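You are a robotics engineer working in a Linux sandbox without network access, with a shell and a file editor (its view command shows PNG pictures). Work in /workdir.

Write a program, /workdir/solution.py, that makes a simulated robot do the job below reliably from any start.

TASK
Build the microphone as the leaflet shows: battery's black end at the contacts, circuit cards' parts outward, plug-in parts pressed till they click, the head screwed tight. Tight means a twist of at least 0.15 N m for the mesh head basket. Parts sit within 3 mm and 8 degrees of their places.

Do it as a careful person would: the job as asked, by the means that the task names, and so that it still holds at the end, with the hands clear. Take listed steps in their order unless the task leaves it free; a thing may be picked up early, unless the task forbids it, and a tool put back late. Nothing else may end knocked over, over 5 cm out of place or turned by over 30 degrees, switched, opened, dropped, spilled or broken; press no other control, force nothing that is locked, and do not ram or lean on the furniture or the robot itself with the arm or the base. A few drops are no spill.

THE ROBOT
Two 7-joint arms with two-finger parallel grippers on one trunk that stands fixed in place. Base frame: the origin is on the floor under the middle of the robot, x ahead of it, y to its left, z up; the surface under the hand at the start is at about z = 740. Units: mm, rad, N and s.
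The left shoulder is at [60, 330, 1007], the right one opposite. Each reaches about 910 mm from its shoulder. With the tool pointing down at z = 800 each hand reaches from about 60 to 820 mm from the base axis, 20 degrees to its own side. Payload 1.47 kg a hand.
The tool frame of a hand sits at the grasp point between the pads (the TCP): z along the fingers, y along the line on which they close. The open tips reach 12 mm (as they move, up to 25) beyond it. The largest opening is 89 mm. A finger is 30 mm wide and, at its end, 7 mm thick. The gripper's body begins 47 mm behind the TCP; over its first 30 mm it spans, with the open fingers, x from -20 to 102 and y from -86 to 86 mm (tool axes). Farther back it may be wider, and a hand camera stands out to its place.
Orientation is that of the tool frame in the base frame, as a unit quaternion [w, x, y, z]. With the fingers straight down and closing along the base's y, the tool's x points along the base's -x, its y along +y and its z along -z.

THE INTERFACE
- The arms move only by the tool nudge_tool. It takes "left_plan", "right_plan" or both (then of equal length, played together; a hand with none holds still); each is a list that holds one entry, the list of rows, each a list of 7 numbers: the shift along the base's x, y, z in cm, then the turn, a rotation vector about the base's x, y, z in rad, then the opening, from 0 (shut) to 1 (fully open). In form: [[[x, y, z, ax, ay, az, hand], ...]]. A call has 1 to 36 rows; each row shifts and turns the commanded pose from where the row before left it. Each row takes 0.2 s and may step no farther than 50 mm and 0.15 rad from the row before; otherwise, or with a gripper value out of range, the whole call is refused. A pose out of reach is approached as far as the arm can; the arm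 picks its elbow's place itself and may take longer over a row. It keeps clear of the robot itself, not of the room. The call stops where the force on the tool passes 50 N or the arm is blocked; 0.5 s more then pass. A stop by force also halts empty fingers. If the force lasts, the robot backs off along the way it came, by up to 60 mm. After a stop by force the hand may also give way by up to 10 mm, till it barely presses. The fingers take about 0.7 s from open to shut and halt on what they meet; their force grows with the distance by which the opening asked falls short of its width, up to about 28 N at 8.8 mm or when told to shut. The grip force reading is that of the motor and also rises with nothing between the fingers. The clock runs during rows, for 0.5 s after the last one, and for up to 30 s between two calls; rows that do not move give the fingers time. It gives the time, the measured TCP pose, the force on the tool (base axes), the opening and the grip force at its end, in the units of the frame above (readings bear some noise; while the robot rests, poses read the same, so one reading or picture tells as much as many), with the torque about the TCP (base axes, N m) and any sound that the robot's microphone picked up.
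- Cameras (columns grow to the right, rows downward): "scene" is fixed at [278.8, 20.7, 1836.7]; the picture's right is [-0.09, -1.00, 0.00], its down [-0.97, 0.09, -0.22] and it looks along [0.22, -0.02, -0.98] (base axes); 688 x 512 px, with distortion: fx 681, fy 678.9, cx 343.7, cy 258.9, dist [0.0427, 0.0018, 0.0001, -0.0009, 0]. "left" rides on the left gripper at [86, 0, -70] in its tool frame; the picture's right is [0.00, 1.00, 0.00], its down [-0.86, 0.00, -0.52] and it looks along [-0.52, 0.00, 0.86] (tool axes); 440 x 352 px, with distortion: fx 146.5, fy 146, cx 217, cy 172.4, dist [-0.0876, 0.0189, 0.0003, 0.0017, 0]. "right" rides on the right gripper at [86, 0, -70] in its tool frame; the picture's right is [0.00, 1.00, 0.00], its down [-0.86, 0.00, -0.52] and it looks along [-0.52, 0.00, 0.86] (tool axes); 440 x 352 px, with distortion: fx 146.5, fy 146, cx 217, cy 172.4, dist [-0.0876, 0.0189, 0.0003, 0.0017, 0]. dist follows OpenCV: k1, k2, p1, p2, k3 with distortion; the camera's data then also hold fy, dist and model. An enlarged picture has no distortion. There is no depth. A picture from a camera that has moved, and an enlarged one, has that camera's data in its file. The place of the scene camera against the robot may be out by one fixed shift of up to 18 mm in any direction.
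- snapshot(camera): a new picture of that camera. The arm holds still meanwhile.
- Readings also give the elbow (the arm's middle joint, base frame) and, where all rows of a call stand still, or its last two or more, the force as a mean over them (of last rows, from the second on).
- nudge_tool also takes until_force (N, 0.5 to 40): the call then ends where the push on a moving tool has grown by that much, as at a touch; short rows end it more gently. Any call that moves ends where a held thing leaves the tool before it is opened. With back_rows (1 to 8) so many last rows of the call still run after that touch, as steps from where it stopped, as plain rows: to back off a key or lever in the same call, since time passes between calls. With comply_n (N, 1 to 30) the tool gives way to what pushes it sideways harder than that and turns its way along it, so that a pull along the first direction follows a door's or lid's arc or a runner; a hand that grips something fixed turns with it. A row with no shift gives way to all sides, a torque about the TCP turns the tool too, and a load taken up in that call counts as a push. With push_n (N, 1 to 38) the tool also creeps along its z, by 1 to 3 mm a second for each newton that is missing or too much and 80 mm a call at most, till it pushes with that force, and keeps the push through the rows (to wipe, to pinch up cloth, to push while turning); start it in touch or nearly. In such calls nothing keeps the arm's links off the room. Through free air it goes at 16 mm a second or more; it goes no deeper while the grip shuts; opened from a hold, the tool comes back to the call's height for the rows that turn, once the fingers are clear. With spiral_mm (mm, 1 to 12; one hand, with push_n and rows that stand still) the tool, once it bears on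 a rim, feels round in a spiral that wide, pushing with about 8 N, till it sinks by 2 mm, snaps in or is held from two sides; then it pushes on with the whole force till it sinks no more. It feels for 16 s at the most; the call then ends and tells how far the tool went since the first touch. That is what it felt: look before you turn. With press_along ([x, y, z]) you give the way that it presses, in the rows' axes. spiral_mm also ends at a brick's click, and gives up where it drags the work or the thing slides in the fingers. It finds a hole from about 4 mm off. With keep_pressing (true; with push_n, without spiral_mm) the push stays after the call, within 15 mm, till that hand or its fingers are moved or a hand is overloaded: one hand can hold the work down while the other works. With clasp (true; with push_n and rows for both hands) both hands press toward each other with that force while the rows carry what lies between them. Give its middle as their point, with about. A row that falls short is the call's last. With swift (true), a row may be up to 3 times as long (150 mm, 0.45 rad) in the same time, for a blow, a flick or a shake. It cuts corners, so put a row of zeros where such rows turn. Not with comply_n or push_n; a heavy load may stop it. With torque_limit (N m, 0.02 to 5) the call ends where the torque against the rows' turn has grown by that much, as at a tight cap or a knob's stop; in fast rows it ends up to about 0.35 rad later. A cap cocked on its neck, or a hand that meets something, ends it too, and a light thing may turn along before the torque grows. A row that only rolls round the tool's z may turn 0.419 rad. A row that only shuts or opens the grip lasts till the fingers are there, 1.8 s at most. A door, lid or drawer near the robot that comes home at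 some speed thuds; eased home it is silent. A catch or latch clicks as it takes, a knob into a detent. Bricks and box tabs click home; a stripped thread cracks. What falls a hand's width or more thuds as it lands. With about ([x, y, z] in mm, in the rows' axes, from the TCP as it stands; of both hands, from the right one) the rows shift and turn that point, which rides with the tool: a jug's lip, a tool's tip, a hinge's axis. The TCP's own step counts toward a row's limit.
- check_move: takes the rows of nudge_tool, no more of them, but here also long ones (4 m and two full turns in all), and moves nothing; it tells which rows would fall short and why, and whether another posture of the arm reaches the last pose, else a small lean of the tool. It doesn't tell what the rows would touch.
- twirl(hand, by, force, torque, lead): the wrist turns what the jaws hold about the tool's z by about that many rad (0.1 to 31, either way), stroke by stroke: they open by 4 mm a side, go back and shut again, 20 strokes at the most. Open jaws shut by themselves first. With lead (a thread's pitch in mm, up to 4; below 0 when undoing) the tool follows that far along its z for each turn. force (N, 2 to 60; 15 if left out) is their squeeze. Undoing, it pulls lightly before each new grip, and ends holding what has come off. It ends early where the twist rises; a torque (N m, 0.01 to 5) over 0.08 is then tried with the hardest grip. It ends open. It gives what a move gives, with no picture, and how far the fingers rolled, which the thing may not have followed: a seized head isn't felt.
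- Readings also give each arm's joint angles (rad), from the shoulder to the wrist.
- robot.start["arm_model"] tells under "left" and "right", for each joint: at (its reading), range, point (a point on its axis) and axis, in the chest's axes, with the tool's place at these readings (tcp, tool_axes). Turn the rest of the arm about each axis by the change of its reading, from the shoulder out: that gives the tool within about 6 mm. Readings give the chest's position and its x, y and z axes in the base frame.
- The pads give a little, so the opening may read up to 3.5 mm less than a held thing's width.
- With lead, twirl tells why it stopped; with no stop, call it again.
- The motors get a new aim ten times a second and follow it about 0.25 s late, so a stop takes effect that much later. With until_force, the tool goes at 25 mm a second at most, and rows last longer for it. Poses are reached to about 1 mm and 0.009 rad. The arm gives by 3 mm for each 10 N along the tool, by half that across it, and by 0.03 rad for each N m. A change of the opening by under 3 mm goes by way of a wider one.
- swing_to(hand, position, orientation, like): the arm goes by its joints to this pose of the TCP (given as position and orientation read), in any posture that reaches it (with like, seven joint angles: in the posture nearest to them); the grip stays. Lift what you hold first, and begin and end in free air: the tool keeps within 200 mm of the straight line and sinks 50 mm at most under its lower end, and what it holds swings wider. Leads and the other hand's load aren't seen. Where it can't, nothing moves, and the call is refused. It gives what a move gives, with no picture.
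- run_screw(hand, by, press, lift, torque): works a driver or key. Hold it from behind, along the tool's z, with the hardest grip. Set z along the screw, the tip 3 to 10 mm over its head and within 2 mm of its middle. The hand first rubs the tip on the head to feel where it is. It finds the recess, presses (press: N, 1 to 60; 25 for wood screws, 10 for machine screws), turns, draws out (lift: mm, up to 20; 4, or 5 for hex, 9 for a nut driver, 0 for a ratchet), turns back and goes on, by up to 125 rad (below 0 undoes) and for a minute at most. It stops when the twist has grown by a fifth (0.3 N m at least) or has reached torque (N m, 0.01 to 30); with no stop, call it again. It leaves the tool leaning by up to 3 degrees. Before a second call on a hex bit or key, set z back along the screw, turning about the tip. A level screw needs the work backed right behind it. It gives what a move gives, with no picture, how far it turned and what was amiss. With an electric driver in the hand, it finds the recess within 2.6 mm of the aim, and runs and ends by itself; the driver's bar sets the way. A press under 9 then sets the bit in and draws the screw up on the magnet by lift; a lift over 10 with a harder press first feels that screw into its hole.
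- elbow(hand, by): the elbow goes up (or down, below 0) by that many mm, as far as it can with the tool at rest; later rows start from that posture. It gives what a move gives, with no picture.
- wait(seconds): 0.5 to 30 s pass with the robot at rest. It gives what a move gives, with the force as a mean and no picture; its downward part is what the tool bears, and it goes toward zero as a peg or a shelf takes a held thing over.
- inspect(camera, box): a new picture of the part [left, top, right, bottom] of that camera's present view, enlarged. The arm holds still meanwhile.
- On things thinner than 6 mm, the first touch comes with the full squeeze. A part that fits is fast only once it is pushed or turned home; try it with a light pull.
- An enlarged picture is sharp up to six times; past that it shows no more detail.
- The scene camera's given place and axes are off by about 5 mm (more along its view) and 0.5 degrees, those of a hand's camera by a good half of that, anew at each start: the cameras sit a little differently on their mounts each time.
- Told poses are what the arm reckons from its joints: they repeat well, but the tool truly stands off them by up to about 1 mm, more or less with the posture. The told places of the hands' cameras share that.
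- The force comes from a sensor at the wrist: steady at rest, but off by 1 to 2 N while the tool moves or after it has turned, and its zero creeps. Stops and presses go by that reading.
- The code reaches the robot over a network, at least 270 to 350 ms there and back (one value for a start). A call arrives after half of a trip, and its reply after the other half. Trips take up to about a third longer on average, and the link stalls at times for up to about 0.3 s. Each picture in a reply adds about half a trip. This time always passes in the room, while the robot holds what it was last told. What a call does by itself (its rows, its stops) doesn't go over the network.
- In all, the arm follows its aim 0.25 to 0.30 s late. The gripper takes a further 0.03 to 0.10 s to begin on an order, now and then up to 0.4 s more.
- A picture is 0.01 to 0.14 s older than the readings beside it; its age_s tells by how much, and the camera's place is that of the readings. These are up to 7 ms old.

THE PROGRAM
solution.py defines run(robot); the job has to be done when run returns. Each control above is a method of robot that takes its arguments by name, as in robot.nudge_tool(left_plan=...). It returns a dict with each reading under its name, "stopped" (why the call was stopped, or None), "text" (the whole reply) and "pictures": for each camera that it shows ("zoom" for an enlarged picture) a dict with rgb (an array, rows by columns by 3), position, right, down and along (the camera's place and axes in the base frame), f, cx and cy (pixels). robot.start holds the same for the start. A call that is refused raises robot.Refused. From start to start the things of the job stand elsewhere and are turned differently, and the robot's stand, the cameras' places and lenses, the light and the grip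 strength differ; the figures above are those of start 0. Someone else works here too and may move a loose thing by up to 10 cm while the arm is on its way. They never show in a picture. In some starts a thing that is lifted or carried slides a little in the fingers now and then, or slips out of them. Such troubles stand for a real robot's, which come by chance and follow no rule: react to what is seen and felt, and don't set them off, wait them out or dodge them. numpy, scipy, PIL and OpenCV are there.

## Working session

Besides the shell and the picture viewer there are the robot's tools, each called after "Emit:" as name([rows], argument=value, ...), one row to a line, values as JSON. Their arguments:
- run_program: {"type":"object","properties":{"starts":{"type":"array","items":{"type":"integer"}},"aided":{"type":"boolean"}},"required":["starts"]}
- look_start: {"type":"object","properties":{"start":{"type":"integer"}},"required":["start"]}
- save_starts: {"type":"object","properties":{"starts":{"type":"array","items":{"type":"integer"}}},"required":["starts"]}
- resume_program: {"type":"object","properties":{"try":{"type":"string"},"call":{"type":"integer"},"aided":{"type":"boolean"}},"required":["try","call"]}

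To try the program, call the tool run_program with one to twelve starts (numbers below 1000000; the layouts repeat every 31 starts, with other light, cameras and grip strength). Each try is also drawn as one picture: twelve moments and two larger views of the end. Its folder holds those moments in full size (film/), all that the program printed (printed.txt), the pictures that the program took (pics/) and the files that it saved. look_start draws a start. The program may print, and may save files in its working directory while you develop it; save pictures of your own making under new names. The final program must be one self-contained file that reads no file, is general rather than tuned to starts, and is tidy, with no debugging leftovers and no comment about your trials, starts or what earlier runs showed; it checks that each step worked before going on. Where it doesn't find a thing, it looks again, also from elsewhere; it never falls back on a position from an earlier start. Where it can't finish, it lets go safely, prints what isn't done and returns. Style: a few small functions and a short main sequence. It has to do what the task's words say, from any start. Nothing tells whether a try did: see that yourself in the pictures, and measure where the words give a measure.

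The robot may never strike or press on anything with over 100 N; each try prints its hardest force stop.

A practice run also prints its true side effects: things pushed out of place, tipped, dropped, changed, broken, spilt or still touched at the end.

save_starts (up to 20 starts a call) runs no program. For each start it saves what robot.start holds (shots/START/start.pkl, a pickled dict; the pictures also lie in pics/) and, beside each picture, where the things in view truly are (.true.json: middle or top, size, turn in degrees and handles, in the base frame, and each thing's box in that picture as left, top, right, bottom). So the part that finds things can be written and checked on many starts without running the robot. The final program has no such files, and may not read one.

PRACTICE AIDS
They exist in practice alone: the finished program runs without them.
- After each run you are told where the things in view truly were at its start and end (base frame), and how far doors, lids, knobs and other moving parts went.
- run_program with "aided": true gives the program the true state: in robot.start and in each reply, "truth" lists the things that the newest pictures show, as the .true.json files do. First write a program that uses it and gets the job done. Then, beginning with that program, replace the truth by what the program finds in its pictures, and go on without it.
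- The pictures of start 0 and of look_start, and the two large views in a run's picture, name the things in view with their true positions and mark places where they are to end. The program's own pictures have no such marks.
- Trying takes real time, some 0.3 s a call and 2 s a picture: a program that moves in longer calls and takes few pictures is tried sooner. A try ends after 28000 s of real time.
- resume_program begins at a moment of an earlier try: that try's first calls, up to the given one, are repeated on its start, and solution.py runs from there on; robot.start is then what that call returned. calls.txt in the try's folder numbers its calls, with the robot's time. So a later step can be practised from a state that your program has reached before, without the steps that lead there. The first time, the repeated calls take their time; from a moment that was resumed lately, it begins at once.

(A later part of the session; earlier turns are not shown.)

```bash
cd /workdir && cat src/a_geometry.py src/b_shapes.py
```

```text
"""Builds the studio microphone kit in the leaflet's order.

The parts are found by fitting their shapes to the pictures, picked with the grip that has most
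room, and set in by feel. Lengths are in mm; a pose is a 4 x 4 matrix in the robot's base frame.
"""
import copy
import functools
import itertools
from collections import namedtuple

import cv2
import numpy as np
from scipy.linalg import block_diag
from scipy.spatial import ConvexHull, cKDTree
from scipy.spatial.transform import Rotation

X, Y, Z = np.eye(3)


# ---------------------------------------------------------------- poses

def pose(position=(0, 0, 0), rotation=None):
    T = np.eye(4)
    T[:3, 3] = position
    if rotation is not None:
        T[:3, :3] = rotation
    return T


def turn(axis, degrees):
    return pose(rotation=Rotation.from_rotvec(np.radians(degrees) * np.asarray(axis, float)).as_matrix())


def inverse(T):
    return pose(-T[:3, :3].T @ T[:3, 3], T[:3, :3].T)


def place(T, points):
    return np.asarray(points) @ T[:3, :3].T + T[:3, 3]


def shifted(T, shift):
    return pose(T[:3, 3] + shift, T[:3, :3])


def nudged(T, step, pivot=(0, 0, 0)):
    """T moved by step (a shift and a rotation vector, in the outer frame) about its own point pivot."""
    R = Rotation.from_rotvec(step[3:]).as_matrix()
    centre = place(T, pivot)
    return pose(centre + step[:3] - R @ centre, R) @ T


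def difference(A, B, pivot=(0, 0, 0)):
    """The step that nudges A to B."""
    return np.r_[place(B, pivot) - place(A, pivot), Rotation.from_matrix(B[:3, :3] @ A[:3, :3].T).as_rotvec()]


def norm(v):
    return np.linalg.norm(v, axis=-1)


def unit(v):
    return v / np.maximum(norm(v), 1e-9)[..., None]


def angle(a, b):
    return np.degrees(np.arccos(np.clip(unit(np.asarray(a, float)) @ unit(np.asarray(b, float)), -1, 1)))


def heading(v):
    return np.degrees(np.arctan2(v[1], v[0]))


def upright(T):
    """T stood upright where it is."""
    return pose(T[:3, 3]) @ turn(Z, heading(T[:3, 0]))


# ---------------------------------------------------------------- shapes

def box(width, depth, z0, z1, x=0.0, y=0.0, tip=0.0):
    """Corners of a box; tip chamfers its lower end."""
    levels = [(z0, tip), (z0 + tip, 0), (z1, 0)] if tip else [(z0, 0), (z1, 0)]
    return np.array([(x + a * (width / 2 - cut), y + b * (depth / 2 - cut), z)
                     for z, cut in levels for a in (-1, 1) for b in (-1, 1)])


def lathe(*profile, x=0.0, y=0.0, sides=40):
    """Corners of a round body with these (diameter, height) rings."""
    a = np.arange(sides) * 2 * np.pi / sides
    return np.vstack([np.c_[x + d / 2 * np.cos(a), y + d / 2 * np.sin(a), np.full(sides, z)] for d, z in profile])


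def drum(diameter, z0, z1, x=0.0, y=0.0):
    return lathe((diameter, z0), (diameter, z1), x=x, y=y, sides=40 if diameter > 12 else 16)


def bore(diameter, z0, z1, lower=0.0, upper=0.0):
    """A round hole with a chamfer of these sizes at its lower and upper end."""
    rings = [(diameter + 2 * lower, z0), (diameter, z0 + lower), (diameter, z1 - upper), (diameter + 2 * upper, z1)]
    return [lathe(a, b) for a, b in zip(rings, rings[1:]) if b[1] > a[1]]


def wheel(diameter, y0, y1, z, x=0.0):
    """Corners of a drum whose axis runs along y."""
    return drum(diameter, y0, y1, x, z)[:, [0, 2, 1]]


class Hull:
    """A convex body, given by its corners."""

    def __init__(self, corners):
        self.hull = ConvexHull(corners)
        self.planes = np.unique(self.hull.equations.round(5), axis=0)

    def depth(self, points):
        """How far the points lie inside; below zero outside."""
        return -(points @ self.planes[:, :3].T + self.planes[:, 3]).max(axis=1)

    def cut(self, starts, ways):
        """Where rays enter and leave; a ray that misses leaves before it enters."""
        slope = ways @ self.planes[:, :3].T
        slope[np.abs(slope) < 1e-9] = 1e-9
        t = -(starts @ self.planes[:, :3].T + self.planes[:, 3]) / slope
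        return np.where(slope < 0, t, -np.inf).max(axis=1), np.where(slope > 0, t, np.inf).min(axis=1)

    def edges(self, step):
        """Rows of point, direction, the normals to both sides and the length stood for."""
        hull, rows = self.hull, []
        for i, (facet, neighbours) in enumerate(zip(hull.simplices, hull.neighbors)):
            for k, j in enumerate(neighbours):
                first, second = hull.equations[i, :3], hull.equations[j, :3]
                if j > i and first @ second < 0.9999:
                    a, b = hull.points[np.delete(facet, k)]
                    n = max(1, round(norm(b - a) / step))
                    rows += [np.r_[a + (b - a) * (m + 0.5) / n, unit(b - a), first, second, norm(b - a) / n]
                             for m in range(n)]
        return np.array(rows)

    def skin(self, step):
        """Rows of point and normal, spread evenly over the surface."""
        a, b, c = self.hull.points[self.hull.simplices].transpose(1, 0, 2)
        areas = np.cumsum(norm(np.cross(b - a, c - a)) / 2)
        facet = np.searchsorted(areas, np.arange(step ** 2 / 2, areas[-1], step ** 2))
        count = np.arange(len(facet))[:, None]
        s, t = np.sqrt(count * 0.7548777 % 1), count * 0.5698403 % 1
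        return np.c_[a[facet] + s * (b - a)[facet] + s * t * (c - b)[facet], self.hull.equations[facet, :3]]


class Piece:
    """A convex body of one paint, less some convex holes."""

    def __init__(self, paint, corners, *holes):
        self.paint, self.corners = paint, corners
        self.body, self.holes = Hull(corners), [Hull(hole) for hole in holes]
        self.centre = (corners.min(axis=0) + corners.max(axis=0)) / 2
        self.radius = norm(corners - self.centre).max()

    def holds(self, points):
        inside = self.body.depth(points) > 0
        for hole in self.holes:
            inside &= hole.depth(points) < -0.01
        return inside

    def blocks(self, starts, ways):
        """Which rays meet this piece."""
        hit = np.zeros(len(starts), bool)
        near = np.flatnonzero(norm(np.cross(self.centre - starts, ways)) < self.radius)
        enter, leave = self.body.cut(starts[near], ways[near])
        enter = np.maximum(enter, 0.3)
        gaps = [hole.cut(starts[near], ways[near]) for hole in self.holes]
        for first, last in gaps + gaps[::-1]:
            enter = np.where((first < enter + 0.1) & (last > enter), last, enter)
        hit[near] = leave > enter + 0.1
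        return hit

    def edges(self, step):
        """The body's edges, the holes' mouths and the lines where two holes join."""
        rows = [self.body.edges(step)]
        for k, hole in enumerate(self.holes):
            rows[0] = rows[0][hole.depth(rows[0][:, :3]) < -0.01]
            rim = hole.edges(step)
            depth = -(rim[:, :3] @ self.body.planes[:, :3].T + self.body.planes[:, 3])
            mouth = (np.sum(np.abs(depth) < 0.01, axis=1) == 1) & (depth.min(axis=1) > -0.01)
            joint = np.abs(self.holes[k - 1].depth(rim[:, :3])) < (0.01 if k else 0)
            rim[:, 6:9] = np.where(mouth[:, None], self.body.planes[depth.argmin(axis=1), :3], -rim[:, 6:9] - rim[:, 9:12])
            rim[:, 9:12] = 0
            rows.append(rim[mouth | joint])
        return np.vstack(rows)

    def skin(self, step):
        rows = np.vstack([self.body.skin(step)] + [hole.skin(step) * [1, 1, 1, -1, -1, -1] for hole in self.holes])
        return rows[self.holds(rows[:, :3] - 0.05 * rows[:, 3:])]


class Shape:
    """A rigid thing made of pieces, with points on its edges and on its surface."""

    def __init__(self, *pieces):
        self.pieces = pieces
        self.corners = np.vstack([piece.corners for piece in pieces])
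        low, high = self.corners.min(axis=0), self.corners.max(axis=0)
        self.centre, self.size = (low + high) / 2, high - low
        self.radius = norm(self.corners - self.centre).max()
        self.step = float(np.clip(self.radius / 11, 1.3, 4.0))
        self.edges = np.vstack([piece.edges(min(self.step, 2.0)) for piece in pieces])
        skins = [piece.skin(self.step) for piece in pieces]
        skin = np.vstack(skins)
        bare = ~np.any([piece.holds(skin[:, :3] + 0.05 * skin[:, 3:]) for piece in pieces], axis=0)
        self.skin = skin[bare]
        self.points = np.vstack([self.skin[:, :3], self.edges[:, :3]])
        self.paints = np.repeat([piece.paint for piece in pieces], [len(rows) for rows in skins])[bare]

    def hides(self, points, eye):
        ways = unit(eye - points)
        return np.any([piece.blocks(points, ways) for piece in self.pieces], axis=0)

    def outline(self, eye):
        """The rows of the edge points that show from eye: creases and the silhouette."""
        rows = self.edges
        way = eye - rows[:, :3]
        first, second = np.sum(rows[:, 6:9] * way, axis=1) > 0, np.sum(rows[:, 9:12] * way, axis=1) > 0
        crease = np.sum(rows[:, 6:9] * rows[:, 9:12], axis=1) < 0.75
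        rows = rows[(first != second) | (crease & first)]
        return rows[~self.hides(rows[:, :3], eye)]

    def face(self, eye):
        """The surface points that show from eye, their paints and the areas that they show."""
        slant = np.sum(self.skin[:, 3:] * unit(eye - self.skin[:, :3]), axis=1)
        seen = np.flatnonzero(slant > 0.05)
        seen = seen[~self.hides(self.skin[seen, :3], eye)]
        return self.skin[seen, :3], self.paints[seen], slant[seen] * self.step ** 2


# ---------------------------------------------------------------- the kit

def rounded(width, depth, radius, z0, z1):
    return np.vstack([lathe((2 * radius, z0), (2 * radius, z1), x=a * (width / 2 - radius), y=b * (depth / 2 - radius),
                            sides=16) for a in (-1, 1) for b in (-1, 1)])


TABLE = 740.0
TOP = 24.0  # height of the desk base's top face
MAT = np.array([845.0, 325.5, 9.0])

SHAPES = {
    "base": Shape(
        Piece("slate", rounded(199.3, 169.3, 18, 1, TOP)),
        Piece("steel", drum(25.9, TOP, TOP + 14, y=40), box(16.7, 8.6, TOP, TOP + 14, y=40)),
        Piece("steel", box(23.6, 16.7, TOP, TOP + 14, y=-45), box(12.8, 6.7, TOP, TOP + 14, y=-45)),
        Piece("grey", np.vstack([box(8, 8, TOP, TOP + 6.5, 66, 5), box(5.4, 5.4, TOP, TOP + 9, 66, 5)])),
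        Piece("steel", lathe((5.9, TOP), (5.9, TOP + 12), (3.7, TOP + 15), x=66, y=-48, sides=16)),
        Piece("steel", lathe((11.6, TOP), (11.6, TOP + 1.8), x=66, y=-48, sides=6)),
        Piece("slate", box(33.4, 16.4, TOP, TOP + 12, -66, -4.65), box(27.6, 13.5, TOP, TOP + 12, -66, -6.1)),
        Piece("slate", box(33.4, 16.4, TOP, TOP + 12, -66, -45.35), box(27.6, 13.5, TOP, TOP + 12, -66, -43.9))),
    "battery": Shape(
        Piece("yellow", box(26.1, 33.6, 0, 16.4, y=-7.5)),
        Piece("black", box(26.1, 10.4, 0, 16.4, y=14.5)),
        Piece("steel", wheel(7.8, 19.7, 24.2, 8.3, -6.4)),
        Piece("steel", wheel(6.2, 19.7, 24.2, 8.3, 6.4))),
    "rubber ring": Shape(Piece("red", drum(43.3, 0, 13), *bore(27, 0, 13, 1.5, 1.5))),
    "mute cap": Shape(Piece("red", box(17.5, 17.5, 0, 14.7), box(8.5, 8.5, 0, 9))),
    "gain knob": Shape(Piece("steel", lathe((25.3, 0), (25.3, 12), (24.2, 16.6), (22.5, 17.7)), drum(7.5, 0, 12))),
    "battery cover": Shape(Piece("grey", box(40.6, 63.6, 0, 21.5), box(35, 58.2, 0, 19))),
    "frame": Shape(
        Piece("steel", box(16, 8, 0, 12, tip=2)),
        Piece("steel", lathe((36, 12), (46.8, 24.2), (48, 32.2))),
        Piece("steel", lathe((41.2, 32.2), (41.2, 36.6), (37, 38.3))),
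        *[Piece("gold", box(7.1, 15.9, 38.3, 104, x=14.7 * side), box(3, 2.7, 38.3, 104, 12.65 * side, 4.2),
                box(3, 2.7, 38.3, 104, 12.65 * side, -4.2)) for side in (-1, 1)],
        *[Piece("steel", lathe((3.5, 104), (3.5, 110), (1.6, 112), x=16.45 * side, sides=12)) for side in (-1, 1)]),
    "card": Shape(
        Piece("green", box(27.7, 1.9, 0, 62)),
        Piece("blue", drum(5.4, 20, 32, 5.7, -3.8)),
        Piece("red", box(9, 4.9, 20, 31, -3.1, -3.4)),
        Piece("black", box(14, 2, 37, 43, y=-1.95))),
    "tube": Shape(Piece("teal", drum(47.9, 0, 72), *bore(42, 0, 72, 1.2, 1.2))),
    "deck": Shape(
        Piece("steel", drum(51.7, 0, 4), drum(4.3, 0, 4, 16.45), drum(4.3, 0, 4, -16.45)),
        Piece("steel", drum(43.1, 4, 18.8), drum(39, 4, 18.8)),
        Piece("steel", box(18.5, 13.7, 4, 13), box(10.7, 6.7, 4, 13))),
    "saddle": Shape(
        Piece("black", box(10, 6, 0, 8, tip=1.8)),
        Piece("black", box(17.7, 12.9, 8, 24.9), box(8.7, 4.7, 17, 24.9))),
    "capsule": Shape(
        Piece("gold", box(8, 4, 0, 6.9, tip=1.3)),
        Piece("gold", box(13.8, 8.9, 6.9, 11.5)),
        Piece("steel", wheel(29.7, -4.5, 4.5, 25.1)),
        Piece("gold", wheel(22.9, -4.7, 4.7, 25.1))),
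    "brass ring": Shape(Piece("gold", drum(51.5, 0, 7.9), *bore(44.6, 0, 7.9, 1.2, 1.2))),
    "basket": Shape(
        Piece("steel", drum(51.4, 0, 11.9), *bore(44.8, 0, 11.9, 1.4)),
        Piece("mesh", drum(50.2, 11.9, 56.8), drum(44.8, 11.9, 56.8)),
        Piece("steel", lathe((50.2, 56.8), (49, 60.5), (46.3, 64), (39.4, 68), (28, 71), (10, 72.7)))),
    "pop filter": Shape(
        Piece("black", box(12, 6, 0, 12, tip=1.8)),
        Piece("black", box(19.2, 13.4, 12, 44)),
        Piece("black", drum(7.5, 44, 109)),
        Piece("black", wheel(89.7, -4.9, 4.9, 153), wheel(77.4, -4.9, -1, 153), wheel(77.4, 1, 4.9, 153))),
    "mat": Shape(Piece("mat", box(*MAT[:2], -1, 0))),
    "holders": Shape(
        *[Piece("wood", box(41.8, 16, 0, 13.7, x, 105), box(29, 3, 0, 13.7, x, 105)) for x in (-260, -335)],
        Piece("wood", box(40, 40, 0, 13.7, -175, 100), box(17, 9, 0, 13.7, -175, 100)),
        Piece("wood", box(25.6, 21.6, 0, 9, -375, 0), box(11, 7, 0, 9, -375, 0)),
        Piece("wood", box(25.6, 21.6, 0, 8.6, -330, -90), box(9, 5, 0, 8.6, -330, -90)),
        Piece("wood", drum(50, 0, 12, 185, 5)), Piece("wood", drum(40, 12, 18.5, 185, 5)),
        Piece("wood", box(40, 34, 0, 13.7, 320, 65), box(13, 7, 0, 13.7, 320, 65))),
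    "leaflet": Shape(Piece("paper", place(turn(X, -20), box(420, 3, 0, 297)))),
}

# A pinch: the heading of the closing line in the part, the width there, and the patch that the pads
# may hold (from, to across the closing line; from, to in height).
Pinch = namedtuple("Pinch", "heading width across heights")
# A part: how many turns about its axis look alike (0 if round), its weight in N, the height of its
# centre of mass, and its pinches.
Part = namedtuple("Part", "turns weight middle pinches")

PARTS = {
    "battery": Part(1, 0.5, 8, [Pinch(0, 26.4, (-23, 19), (1, 15.5))]),
    "rubber ring": Part(0, 0.15, 6.5, [Pinch(0, 43.7, (0, 0), (0, 13))]),
    "mute cap": Part(4, 0.05, 8, [Pinch(0, 17.8, (-8, 8), (0, 14.5))]),
    "gain knob": Part(0, 0.2, 9, [Pinch(0, 25.3, (0, 0), (0, 12))]),
    "battery cover": Part(2, 0.2, 14, [Pinch(0, 40.6, (-31, 31), (0, 21)), Pinch(90, 63.6, (-20, 20), (0, 21))]),
    "frame": Part(2, 1.2, 38, [Pinch(90, 16, (-18, 18), (40, 104)), Pinch(0, 36.5, (-8, 8), (40, 104))]),
    "card": Part(1, 0.1, 30, [Pinch(90, 2, (-14, 14), (50, 62)), Pinch(0, 27.8, (-1, 1), (30, 62))]),
    "tube": Part(0, 1.0, 36, [Pinch(0, 48, (0, 0), (0, 72))]),
    "deck": Part(2, 0.6, 6, [Pinch(a, 43, (0, 0), (5, 18.5)) for a in range(0, 180, 15)]),
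    "saddle": Part(2, 0.05, 15, [Pinch(90, 13, (-8.5, 8.5), (8, 25)), Pinch(0, 17.8, (-6, 6), (8, 25))]),
    "capsule": Part(2, 0.2, 23, [Pinch(0, 29.9, (-4.5, 4.5), (25, 25)), Pinch(90, 9.8, (-10, 10), (16, 36))]),
    "brass ring": Part(0, 0.4, 4, [Pinch(0, 51.6, (0, 0), (0, 8))]),
    "basket": Part(0, 0.6, 36, [Pinch(0, 50.8, (0, 0), (13, 58))]),
    "pop filter": Part(2, 0.4, 115, [Pinch(90, 10, (-10, 10), (190, 197)), Pinch(90, 14, (-9, 9), (12, 44)),
                                     Pinch(0, 20, (-6, 6), (12, 44))]),
}
REVERSIBLE = ("rubber ring", "tube", "brass ring")

# Where parts stand in their holders, on the mat.
HELD = [("card", pose((-260, 105.3, 0)) @ turn(X, 2)), ("card", pose((-335, 105.3, 0)) @ turn(X, 2)),
        ("brass ring", pose((185, 5, 12))), ("pop filter", pose((320, 65, 2)))]

# A step of the leaflet: the part, its place on the base, how far it travels from the first touch to
# its place, and how far above its place the fingers may let it go.
Step = namedtuple("Step", "kind seat entry drop")

STEPS = [
    Step("battery", pose((-66, -25.3, TOP)), 12, 3),
    Step("rubber ring", pose((0, 40, TOP)), 14, 0),
    Step("mute cap", pose((66, 5, TOP + 2)), 8, 0),
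    Step("gain knob", pose((66, -48, TOP + 3)), 12, 0),
    Step("battery cover", pose((-66, -25, TOP)), 16.5, 0),
    Step("frame", pose((0, 40, 26)), 12, 0),
    Step("card", pose((0, 35.8, 64.3)), 66, 22),
    Step("card", pose((0, 44.2, 64.3)) @ turn(Z, 180), 66, 22),
    Step("tube", pose((0, 40, 58.2)), 80, 0),
    Step("deck", pose((0, 40, 130)), 8, 0),
    Step("saddle", pose((0, 40, 135)), 8, 0),
    Step("capsule", pose((0, 40, 153)), 7, 0),
    Step("brass ring", pose((0, 40, 134)), 15, 2),
    Step("basket", pose((0, 40, 142)), 7, 0),
    Step("pop filter", pose((0, -45, 26)), 12, 0),
]
```

```bash
cd /workdir && cat src/c_fit.py src/d_find.py
```

```text
# ---------------------------------------------------------------- fitting shapes to pictures

SIZE_WEIGHT = 1 / 0.2 ** 2  # rounded edges make a shape look smaller or larger by about 0.2 mm


class View:
    """A picture without distortion, and the pose of the camera that took it."""

    def __init__(self, rgb, camera, f, centre, tool, opening):
        self.rgb, self.camera, self.f, self.centre = rgb, camera, f, np.asarray(centre, float)
        self.tool, self.opening = tool, opening
        self.blockers = [(hand_shape(round(opening)), tool)]
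        smooth = cv2.GaussianBlur(rgb.astype(np.float32), (0, 0), 1.0)
        self.slopes = [cv2.Sobel(smooth, cv2.CV_32F, *d, ksize=1) / 2 for d in ((1, 0), (0, 1))]
        grain = np.percentile(norm(self.slopes[0][::3, ::3]), 30)
        self.faint = 0.5 + 1.5 * grain + 0.012 * norm(cv2.blur(smooth, (7, 7)))

    @property
    def eye(self):
        return self.camera[:3, 3]

    def project(self, points):
        local = place(inverse(self.camera), points)
        return self.centre + self.f * local[..., :2] / np.maximum(local[..., 2:], 1.0)

    def scale(self, point):
        """Pixels per mm at this point."""
        return self.f / max((point - self.eye) @ self.camera[:3, 2], 1.0)

    def on_level(self, pixels, z):
        """The points at height z that show at these pixels."""
        flat = (np.asarray(pixels, float) - self.centre) / self.f
        ways = np.concatenate([flat, np.ones_like(flat[..., :1])], axis=-1) @ self.camera[:3, :3].T
        return self.eye + ways * ((z - self.eye[2]) / ways[..., 2])[..., None]

    def shows(self, points, others=()):
        """Which points lie in the picture, hidden neither by the hand nor by the others (shape, pose)."""
        uv = self.project(points)
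        seen = np.all((uv > 2) & (uv < np.array(self.rgb.shape[1::-1]) - 3), axis=1)
        for shape, T in [*self.blockers, *others]:
            centre = place(T, shape.centre)
            near = seen & (norm(np.cross(centre - points, unit(self.eye - points))) < shape.radius)
            if near.any():
                seen[near] = ~shape.hides(place(inverse(T), points[near]), place(inverse(T), self.eye))
        return seen

    def outline(self, shape, T, others=()):
        """The edge points of a shape that show: places, pixels, normals in the picture and lengths in mm."""
        rows = shape.outline(place(inverse(T), self.eye))
        rows = rows[self.shows(place(T, rows[:, :3]), others)]
        points = place(T, rows[:, :3])
        uv = self.project(points)
        along = (self.project(place(T, rows[:, :3] + 0.1 * rows[:, 3:6])) - uv) / 0.1
        lengths = rows[:, 12] * norm(along) / self.scale(place(T, shape.centre))
        return points, uv, unit(along)[:, ::-1] * [1, -1], lengths

    def edges_near(self, uv, normals, reach):
        """For each pixel the offsets of the four clearest edges along its normal, and their clarity (0 to 1)."""
        steps = np.arange(-reach - 1, reach + 2)
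        along = normals[:, ::-1] * [-1, 1]
        slope_x = slope_y = 0
        for aside in (-1.5, 0, 1.5):
            grid = ((uv + aside * along)[:, None] + steps[:, None] * normals[:, None]).astype(np.float32)
            slope_x = slope_x + cv2.remap(self.slopes[0], grid, None, cv2.INTER_LINEAR) / 3
            slope_y = slope_y + cv2.remap(self.slopes[1], grid, None, cv2.INTER_LINEAR) / 3
        across = norm(slope_x * normals[:, :1, None] + slope_y * normals[:, 1:, None])
        askew = norm(slope_x * along[:, :1, None] + slope_y * along[:, 1:, None])
        before, here, after = across[:, :-2], across[:, 1:-1], across[:, 2:]
        strength = np.maximum(here - askew[:, 1:-1], 0) * ((here >= before) & (here > after))
        strength /= cv2.remap(self.faint, grid, None, cv2.INTER_NEAREST, borderMode=cv2.BORDER_REPLICATE)[:, 1:-1]
        offsets = steps[1:-1] + np.clip((before - after) / np.minimum(2 * (before + after - 2 * here), -1e-6), -1, 1)
        best = np.argsort(-strength, axis=1)[:, :4]
        strength = np.take_along_axis(strength, best, 1)
        return np.take_along_axis(offsets, best, 1), strength ** 2 / (strength ** 2 + 1)


def trust(shift, tilt, axes=np.eye(3)):
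    """Weights for a pose known to so many mm along, and degrees about, the given axes."""
    weights = np.zeros((6, 6))
    weights[:3, :3] = axes @ np.diag(np.ones(3) / np.square(shift)) @ axes.T
    weights[3:, 3:] = axes @ np.diag(np.ones(3) / np.square(np.radians(tilt))) @ axes.T
    return weights


def match_edges(view, shape, T, others, reach):
    """Edges within reach (mm) of a shape's outline: offsets in mm, clarities, lengths, and how the
    outline shifts with a step of the shape, with its size and with a step of the camera."""
    points, uv, normals, lengths = view.outline(shape, T, others)
    if not len(points):
        return np.zeros((0, 4)), np.zeros((0, 4)), lengths, np.zeros((0, 13))
    centre, R = place(T, shape.centre), view.camera[:3, :3]
    scale = view.scale(centre)
    offsets, clarity = view.edges_near(uv, normals, int(max(3, reach * scale)))
    flat = (uv - view.centre) / view.f
    way = np.c_[normals, -np.sum(normals * flat, axis=1)] @ R.T
    way *= (view.f / scale / ((points - view.eye) @ R[:, 2]))[:, None]
    slopes = np.c_[way, np.cross(points - centre, way), np.sum((points - centre) * way, axis=1) / shape.radius,
                   -way @ R, -np.cross(points - view.eye, way) @ R]
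    return offsets / scale, clarity, lengths, slopes


def solve_step(matches, spreads, weights, pull):
    """The step that brings the outlines onto their edges, against a prior that pulls toward a step."""
    offsets, clarity, lengths, slopes = (np.concatenate(part) for part in zip(*matches))
    slopes, step = slopes[:, :len(pull)], np.zeros(len(pull))
    for spread in spreads:
        belief = clarity * np.exp(-0.5 * ((offsets - (slopes @ step)[:, None]) / spread) ** 2)
        belief *= (0.1 * lengths / (belief.sum(axis=1) + 0.15))[:, None] / max(spread, 0.3) ** 2
        step = np.linalg.solve(slopes.T @ (belief.sum(axis=1)[:, None] * slopes) + weights,
                               slopes.T @ (belief * offsets).sum(axis=1) + weights @ pull)
    return step


def edge_stages(views, point, reach):
    """Pairs of search reach and spreads, from coarse to as fine as the pictures allow."""
    finest = max(0.22, 0.7 / max(view.scale(point) for view in views))
    widths = [w for w in (8.0, 4.0, 2.0, 1.0) if 2.5 * finest < w <= max(reach, 1.0)]
    return [(w * 1.5, np.geomspace(w / 2, w / 4, 6)) for w in widths] + [(4 * finest, [finest] * 6)]


def fit(shape, T, views, weights, others=(), reach=4.0, anchor=None):
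    """The pose near T in which the shape's outline lies on the edges of the views."""
    anchor = T if anchor is None else anchor
    for width, spreads in edge_stages(views, place(T, shape.centre), reach):
        matches = [match_edges(view, shape, T, others, width) for view in views]
        pull = np.r_[difference(T, anchor, shape.centre), 0]
        T = nudged(T, solve_step(matches, spreads, block_diag(weights, SIZE_WEIGHT), pull)[:6], shape.centre)
    return T


def support(shape, T, views, others=()):
    """The share of the outline that lies on edges, and the length of the outline that shows."""
    found = total = 0.0
    for view in views:
        spread = max(0.35, 0.8 / view.scale(place(T, shape.centre)))
        offsets, clarity, lengths, _ = match_edges(view, shape, T, others, 2.5 * spread)
        found += lengths @ (clarity * np.exp(-0.5 * (offsets / spread) ** 2)).max(axis=1, initial=0)
        total += lengths.sum()
    return found / max(total, 1.0), total


def fit_mount(shape, T, views, fingers):
    """The shape's pose, and the correction to the pose of the hand's camera that took all these views."""
    mount, anchor = np.eye(4), T
    weights = block_diag(trust(20, 5), SIZE_WEIGHT, trust(4, 0.5))
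    coarse, fine = edge_stages(views, T[:3, 3], 8.0), edge_stages(views, T[:3, 3], 2.0)
    for stage, (width, spreads) in enumerate(coarse + fine):
        matches = [match_edges(view, shape, T, (), width) for view in views]
        for view in views if stage >= len(coarse) else ():
            bare = copy.copy(view)
            bare.blockers = []
            *found, slopes = match_edges(bare, fingers, view.tool, (), width)
            matches.append((*found, slopes * (np.arange(13) > 6)))
        pull = np.r_[difference(T, anchor, shape.centre), 0, difference(mount, np.eye(4))]
        step = solve_step(matches, spreads, weights, pull)
        T, change = nudged(T, step[:6], shape.centre), nudged(np.eye(4), step[7:])
        mount = mount @ change
        for view in views:
            view.camera = view.camera @ change
    return T, mount




# ---------------------------------------------------------------- finding things

def tints(rgb):
    """Brightness, redness and blueness."""
    light = np.log(rgb.astype(np.float32) + 10)
    return np.stack([light[..., 1], light[..., 0] - light[..., 1], light[..., 2] - light[..., 1]], axis=-1)


def mat_tint(view):
    """The mat's tint in an overview: it is the greenest of the large, light surfaces."""
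    tint = tints(cv2.blur(view.rgb, (5, 5))[::4, ::4]).reshape(-1, 3)
    tint = tint[tint[:, 0] > np.percentile(tint[:, 0], 75) - 0.8]
    return np.median(tint[np.abs(tint[:, 1] - np.percentile(tint[:, 1], 15)) < 0.04], axis=0)
```

```bash
cd /workdir && cat src/e_arm.py src/f_hand.py
```

```text
# ---------------------------------------------------------------- the arms

DOWN = pose(rotation=np.diag([-1.0, 1.0, -1.0]))
CAMERA = pose((86.2, 0, -70), np.array([[0, 1, 0], [-0.856, 0, -0.517], [-0.517, 0, 0.856]]).T)
WIDE = 88.8


def tip(opening):
    """How far the finger tips reach beyond the grasp point."""
    return np.sqrt(55 ** 2 - (opening / 2 - 8.5) ** 2) - 30


def balls(xs, ys, zs, radius):
    return [(*centre, radius) for centre in itertools.product(xs, ys, zs)]


def finger_balls(opening):
    """The fingers and their links as rows of centre and radius, in the tool's frame."""
    half, end = opening / 2, tip(opening)
    knuckle = np.array([np.interp(opening, (0, 53, WIDE), v) for v in ((52, 70, 81), (-45, -52, -67))])
    rows = balls(np.linspace(-13, 13, 7), [half + 3.2], end - np.array([3.2, 9]), 3.2)
    rows += balls((-13, 13), [half + 3.2], end - np.linspace(14, 37, 6), 3.2)
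    rows += balls([0], [half + 6.5], end - np.linspace(15, 35, 4), 6.5)
    rows += balls((-7, 7), [half + 12], [end - 46], 8)
    for share in (0.33, 0.66, 1):
        y, z = (1 - share) * np.array([half + 12, end - 46]) + share * knuckle
        rows.append((0, y, z, 9))
    return np.vstack([rows, np.array(rows) * [1, -1, 1, 1]])


BODY_BALLS = np.array(balls((-12, 3, 19), np.linspace(-41, 41, 6), [-59], 13) + balls([3], (-26, 0, 26), (-80, -105), 31)
                      + balls([0], (-15, 15), [-135], 39) + balls([0], [0], (-170, -200, -230), 40)
                      + balls([-44], [0], (-92, -110), 22) + [(91, 0, -82, 26), (65, 0, -106, 14)])


def hand_balls(opening):
    return np.vstack([finger_balls(opening), BODY_BALLS])


@functools.cache
def hand_shape(opening):
    """What of a hand shows in its own camera."""
    half, end = opening / 2, tip(opening)
    pads = [box(34, 8.5, end - 42, end + 1, y=side * (half + 3.4)) for side in (-1, 1)]
    ribs = [box(30, 30, -50, end - 35, y=side * (half + 16)) for side in (-1, 1)]
    ribs += [box(18, 9, end - 42, end - 7, y=side * (half + 10)) for side in (-1, 1)]
    return Shape(*[Piece("black", corners) for corners in pads + ribs + [box(56, 108, -70, -46, x=4)]])


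def finger_shape(opening):
    """The pads and their plates, true to size."""
    def plate(width, radius, y0, y1, z0, z1):
        ends = [wheel(2 * radius, y0, y1, z1 - radius, side * (width / 2 - radius)) for side in (-1, 1)]
        return np.vstack([*ends, box(width, abs(y1 - y0), z0, z0 + 1, y=(y0 + y1) / 2)])

    half, end = opening / 2, tip(opening)
    return Shape(*[Piece("black", corners) for side in (-1, 1) for corners in (
        plate(29, 1.2, side * half, side * (half + 2), end - 37.9, end - 0.75),
        plate(31.8, 3, side * (half + 2), side * (half + 6.9), end - 39, end))])


class Linkage:
    """An arm's joints."""
    EASY = np.array([0, 0.2, 0, 1.7, 0, 1.1, 0])

    def __init__(self, model, chest):
        self.at, self.axes = np.array(model["at"]), unit(np.array(model["axis"]))
        self.points = np.array(model["point"]) + chest
        self.tool = pose(np.array(model["tcp"]) + chest, Rotation.from_matrix(np.array(model["tool_axes"]).T).as_matrix())
        self.low, self.high = np.array(model["range"]).T + [[0.14], [-0.14]]
        self.low[3] = 0.68
        self.shoulder = self.points[0]

    def forward(self, q):
        """For rows of joint angles: the tool's poses, and the joints' points and axes."""
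        T, points, axes = np.tile(np.eye(4), (len(q), 1, 1)), [], []
        for point, axis, change in zip(self.points, self.axes, (q - self.at).T):
            points.append(T[:, :3, :3] @ point + T[:, :3, 3])
            axes.append(T[:, :3, :3] @ axis)
            step = np.tile(np.eye(4), (len(q), 1, 1))
            step[:, :3, :3] = Rotation.from_rotvec(change[:, None] * axis).as_matrix()
            step[:, :3, 3] = point - step[:, :3, :3] @ point
            T = T @ step
        return T @ self.tool, np.stack(points, axis=1), np.stack(axes, axis=1)

    def solve(self, goals, near=None):
        """Joint angles for these poses, easy ones or near the given ones, and which of them get there."""
        goals = np.asarray(goals)
        if near is None:
            out = goals[:, :3, 3] - 200 * goals[:, :3, 2] - self.shoulder
            q = np.tile(self.EASY, (len(goals), 1))
            q[:, 0] = np.arctan2(out[:, 1], out[:, 0]) * self.axes[0, 2]
        else:
            q = np.broadcast_to(near, (len(goals), 7)).copy()
        for count in range(45):
            T, points, axes = self.forward(q)
            twist = Rotation.from_matrix(goals[:, :3, :3] @ T[:, :3, :3].transpose(0, 2, 1)).as_rotvec()
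            error = np.c_[(goals[:, :3, 3] - T[:, :3, 3]) / 300, twist]
            J = np.concatenate([np.cross(axes, T[:, None, :3, 3] - points) / 300, axes], axis=2).transpose(0, 2, 1)
            if near is None and count == 0:
                q[:, 6] += np.sum(twist * axes[:, 6], axis=1)
                continue
            ease = np.zeros_like(q) if near is not None or count > 25 else -0.2 * q * [0, 0, 1, 0, 0.3, 0, 0]
            J = J * np.where(((q <= self.low) | (q >= self.high)) & (count % 3 > 0), 0.05, 1)[:, None]
            rest = (error - (J @ ease[..., None])[..., 0])[..., None]
            step = ease + (J.transpose(0, 2, 1) @ np.linalg.solve(J @ J.transpose(0, 2, 1) + 0.002 * np.eye(6), rest))[..., 0]
            q += step * np.minimum(1, 0.5 / np.abs(step).max(axis=1, initial=1e-9))[:, None]
            if near is None and count < 25:
                q[:, 6] = (q[:, 6] + np.pi) % (2 * np.pi) - np.pi
            q = np.clip(q, self.low, self.high)
            if norm(error).max() < 1e-3 and (near is not None or count > 25):
                break
        return q, norm(error) < 0.004

    def strain(self, q):
        """How near to their limits these postures are: 0 when easy, about 1 at a limit."""
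        gap = np.minimum(q - self.low, self.high - q)
        return (np.clip(1 - gap / 0.45, 0, 1) ** 2).sum(axis=-1)

    def link_balls(self, points):
        """Balls along the forearm and wrist, for rows of joint points."""
        elbow, wrist = points[:, 3], points[:, 5]
        centres = np.stack([wrist + share * (elbow - wrist) for share in (0, 0.15, 0.3, 0.5, 0.7, 1)], axis=1)
        return np.concatenate([centres, np.full((*centres.shape[:2], 1), 66.0)], axis=2)


class Setback(Exception):
    """A step did not work out."""


class Thing:
    def __init__(self, kind, T=None):
        self.kind, self.shape, self.pose = kind, SHAPES[kind], T


class Space:
    """The room that the things leave free."""

    def __init__(self, things, mat):
        self.mat = mat
        self.tree = cKDTree(np.vstack([place(thing.pose, thing.shape.points) for thing in things]))

    def floor(self, points, radius=0.0):
        local = np.abs(place(inverse(self.mat), points))
        on_mat = (local[..., 0] < MAT[0] / 2 + radius) & (local[..., 1] < MAT[1] / 2 + radius)
        return self.mat[2, 3] - np.where(on_mat, 0, MAT[2])

    def above(self, spheres):
        """The least gap between each set of balls and the mat or table."""
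        centres, radii = spheres[..., :3], spheres[..., 3]
        return (centres[..., 2] - radii - self.floor(centres, radii + 1)).min(axis=-1)

    def beside(self, spheres, enough=25.0):
        """The least gap between each set of balls and the things, up to enough."""
        centres, radii = spheres[..., :3], spheres[..., 3]
        gaps = np.empty(radii.shape)
        for group in (radii < 10, radii >= 10):
            if group.any():
                reach = radii[group].max() + enough
                gaps[group] = self.tree.query(centres[group], distance_upper_bound=reach)[0] - radii[group]
        return np.minimum(gaps.min(axis=-1), enough)

    def gap(self, spheres, enough=25.0):
        return np.minimum(self.above(spheres), self.beside(spheres, enough))


def carried(poses, spheres):
    """The balls, given in the tool's frame, at each of the tool's poses."""
    poses = np.asarray(poses)
    centres = np.einsum("nij,kj->nki", poses[:, :3, :3], spheres[:, :3]) + poses[:, None, :3, 3]
    return np.concatenate([centres, np.broadcast_to(spheres[:, 3:], (*centres.shape[:2], 1))], axis=2)


def between(A, B, step):
    """Poses on the straight way from A to B, at most step mm and 0.1 rad apart."""
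    change = difference(A, B)
    count = int(np.ceil(max(norm(change[:3]) / step, norm(change[3:]) / 0.1, 1e-6)))
    return [nudged(A, change * k / count) for k in range(1, count + 1)]


def lens_matrix(f, centre):
    return np.array([[f, 0, centre[0]], [0, f, centre[1]], [0, 0, 1]])


def camera_pose(picture):
    axes = np.c_[picture["right"], picture["down"], picture["along"]]
    return pose(picture["position"], Rotation.from_matrix(axes).as_matrix())


class Hand:
    """One arm with its gripper and camera."""

    def __init__(self, robot, name):
        self.robot, self.name = robot, name
        self.side = 1 if name == "left" else -1
        self.arm = Linkage(robot.start["arm_model"][name], np.array(robot.start["chest position"]))
        self.lens = robot.start["pictures"][name]
        self.mount = CAMERA
        self.load = self.grasp = None
        self.asked = WIDE
        self.note(robot.start)
        self.aim = self.pose

    def note(self, reply):
        w, *xyz = reply[self.name + "_orientation"]
        self.pose = pose(reply[self.name + "_position"], Rotation.from_quat([*xyz, w]).as_matrix())
        self.joints = np.array(reply[self.name + "_joint angles"])
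        self.opening = reply[self.name + "_opening"]
        self.force = np.array(reply[self.name + "_wrist_force"])
        self.reply = reply
        if self.load:
            self.load.pose = self.pose @ self.grasp
        return reply

    def call(self, control, **arguments):
        """Any control that moves this hand to a pose of its own choosing."""
        reply = self.note(getattr(self.robot, control)(hand=self.name, **arguments))
        self.aim = self.pose
        return reply

    def glide(self, poses, **options):
        """Moves through these poses; tells whether the last one was reached without a stop."""
        for first in range(0, len(poses), 36):
            chunk, rows = poses[first:first + 36], []
            for A, B in zip([self.aim, *chunk], chunk):
                change = difference(A, B)
                rows.append([*map(float, change[:3] / 10), *map(float, change[3:]), float(self.asked / WIDE)])
            reply = self.note(self.robot.nudge_tool(**{self.name + "_plan": [rows]}, **options))
            miss = difference(self.pose, chunk[-1])
            if reply["stopped"] or norm(miss[:3]) > 5 or norm(miss[3:]) > 0.05:
                self.aim = self.pose
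                return False
            self.aim = chunk[-1]
        return True

    def line(self, goal, step=25.0, **options):
        return self.glide(between(self.aim, goal, step), **options)

    def grip(self, opening):
        self.asked = float(np.clip(opening, 0, WIDE))
        self.glide([self.aim])

    def balls(self):
        """The hand with what it holds."""
        if not self.load:
            return np.vstack([hand_balls(self.opening), finger_balls(self.asked)])
        points = place(self.grasp, self.load.shape.skin[::5, :3])
        return np.vstack([hand_balls(self.opening), np.c_[points, np.zeros(len(points))]])

    def route(self, space, goal):
        """A free way in joint space to the posture goal, as rows of joint angles; None if there is none."""
        spheres, arm = self.balls(), self.arm

        def gaps(q):
            poses, points, _ = arm.forward(q)
            near_self = norm(poses[:, :2, 3] - arm.shoulder[:2]) - 150
            return np.minimum(near_self, space.gap(np.concatenate([carried(poses, spheres), arm.link_balls(points)], axis=1)))

        def raised(q, lift):
            T = arm.forward(q[None])[0][0]
            inward = unit((arm.shoulder - T[:3, 3]) * [1, 1, 0])
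            options, ok = arm.solve([shifted(T, lift * (Z + share * inward)) for share in (0, 0.3, 0.6, 1)], q)
            return options[ok.argmax()]

        ends = np.array([self.joints, goal])
        end_gaps, end_places = gaps(ends), arm.forward(ends)[0][:, :3, 3]
        lifts = [(0, 0), (0, 50), (50, 0), (50, 50), (110, 40), (40, 110), (110, 110), (180, 60), (60, 180), (180, 180),
                 (250, 120), (120, 250), (260, 260)]
        for detour, (first, last) in itertools.product((False, True), lifts):
            stops = [ends[0], raised(ends[0], first), raised(ends[1], last), ends[1]]
            if detour:
                stops.insert(2, np.r_[(stops[1][0] + stops[2][0]) / 2, -0.4, 0, 2.0, 0, 1.5, (stops[1][6] + stops[2][6]) / 2])
            way = np.vstack([np.linspace(a, b, int(np.abs((b - a) / [1, 1, 1, 1, 2, 2, 3]).max() / 0.02) + 2)
                             for a, b in zip(stops, stops[1:])])
            from_ends = norm(arm.forward(way)[0][:, None, :3, 3] - end_places)
            needed = np.minimum(18, (np.minimum(end_gaps, 18) - 3 + 0.15 * from_ends).min(axis=1))
            if np.all(gaps(way[::4]) >= needed[::4]) and np.all(gaps(way) >= needed):
                return way
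        return None

    def travel(self, space, goal, joints=None):
        """Goes round the things to the pose goal."""
        near, ok = self.arm.solve([goal], self.joints)
        if joints is None:
            easy, reached = self.arm.solve([goal])
            joints = easy[0] if reached[0] or not ok[0] else near[0]
        way = self.route(space, joints)
        if way is None:
            raise Setback("no free way for the %s hand" % self.name)
        poses = self.arm.forward(way)[0]
        start, end = difference(poses[0], self.aim), difference(poses[-1], goal)
        poses = [nudged(T, start + share * (end - start)) for T, share in zip(poses, np.linspace(0, 1, len(way)))]
        speed = 0.75 if self.load else 1.0
        cost = [max(norm(change[:3]) / 42, norm(change[3:]) / 0.13, np.abs(b - a).max() / 0.16) / speed
                for change, a, b in zip(map(difference, poses, poses[1:]), way, way[1:])]
        spent = np.r_[0, np.cumsum(cost)]
        marks = np.interp(np.linspace(0, spent[-1], int(spent[-1]) + 2)[1:], spent, np.arange(len(way)))
        rows = [nudged(poses[k], (mark - k) * difference(poses[k], poses[k + 1]))
                for mark, k in zip(marks, np.minimum(marks.astype(int), len(way) - 2))]
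        if not self.glide(rows):
            if self.reply["stopped"]:
                raise Setback("the %s hand was stopped on its way: %s" % (self.name, self.reply["stopped"]))
            self.swing(goal, joints)

    def swing(self, goal, joints=None):
        joints = self.arm.solve([goal])[0][0] if joints is None else joints
        x, y, z, w = Rotation.from_matrix(goal[:3, :3]).as_quat()
        try:
            self.call("swing_to", position=goal[:3, 3].tolist(), orientation=[w, x, y, z], like=joints.tolist())
        except self.robot.Refused as refusal:
            raise Setback("the %s hand does not get there: %s" % (self.name, refusal))

    def pixels(self, points):
        """Where points show in the camera's plain picture."""
        local, (k1, k2, *_) = place(inverse(self.pose @ self.mount), points), self.lens["dist"]
        flat = local[..., :2] / np.maximum(local[..., 2:], 1.0)
        off = np.minimum(np.sum(flat ** 2, axis=-1, keepdims=True), 3)
        return np.array([self.lens["cx"], self.lens["cy"]]) + self.lens["f"] * flat * (1 + k1 * off + k2 * off ** 2)

    def zoom(self, middle, half):
        """The enlarged view of a box of the plain picture."""
        size = np.array(self.lens["rgb"].shape[1::-1])
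        half = np.minimum(half * size / size[1], size / 2)
        middle = np.clip(middle, half, size - half)
        corners = [int(round(v)) for v in (*(middle - half), *(middle + half))]
        picture = self.robot.inspect(camera=self.name, box=corners)["pictures"]["zoom"]
        self.pose = pose(self.pose[:3, 3], camera_pose(picture)[:3, :3] @ CAMERA[:3, :3].T)
        return View(picture["rgb"], self.pose @ self.mount, picture["f"], (picture["cx"], picture["cy"]), self.pose,
                    self.opening)

    def view(self, points, margin=10.0):
        """An enlarged view that shows these points."""
        uv = self.pixels(np.vstack([points + margin * way for way in (X, -X, Y, -Y)]))
        low, high = uv.min(axis=0), uv.max(axis=0)
        return self.zoom((low + high) / 2, max(29.0, *((high - low) / [2.5, 2])))

    def overview(self, low, high):
        """The table between two corners (x, y) as seen from here, pieced together from enlarged views."""
        eye, scale = (self.pose @ self.mount)[:3, 3], 1.6
        camera, f = pose(eye, -np.array([Y, X, Z])), scale * (eye[2] - TABLE)
        centre, size = scale * (high - eye[:2])[::-1], (scale * (high - low)).astype(int)[::-1]

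        def laid(view):
            warp = lens_matrix(f, centre) @ camera[:3, :3].T @ view.camera[:3, :3]
            warp = warp @ np.linalg.inv(lens_matrix(view.f, view.centre))
            whole = cv2.warpPerspective(np.ones(view.rgb.shape[:2], np.float32), warp, size) > 0.999
            return cv2.warpPerspective(view.rgb, warp, size).astype(np.float32), whole

        uv = self.pixels(np.array([(x, y, TABLE) for x, y in itertools.product(*np.linspace(low, high, 30).T)]))
        uv = np.clip(uv, 0, self.lens["rgb"].shape[1::-1])
        span = np.ptp(uv, axis=0)
        counts = np.ceil(span / [80, 63]).astype(int)
        wide, _ = laid(self.zoom(np.zeros(2), np.inf))
        canvas = wide.copy()
        for cell in itertools.product(*map(range, counts)):
            middle = uv.min(axis=0) + (np.array(cell) + 0.5) * span / counts
            if np.any(np.all(np.abs(uv - middle) < span / counts / 2, axis=1)):
                tile, whole = laid(self.zoom(middle, 35.0))
                lit = whole & (wide[..., 1] > 0.8 * np.median(wide[whole, 1]))
                canvas[whole] = tile[whole] * np.median((wide[lit] + 1) / (tile[lit] + 1))
        return View(np.minimum(canvas, 255).astype(np.uint8), camera, f, centre, self.pose, self.opening)
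```

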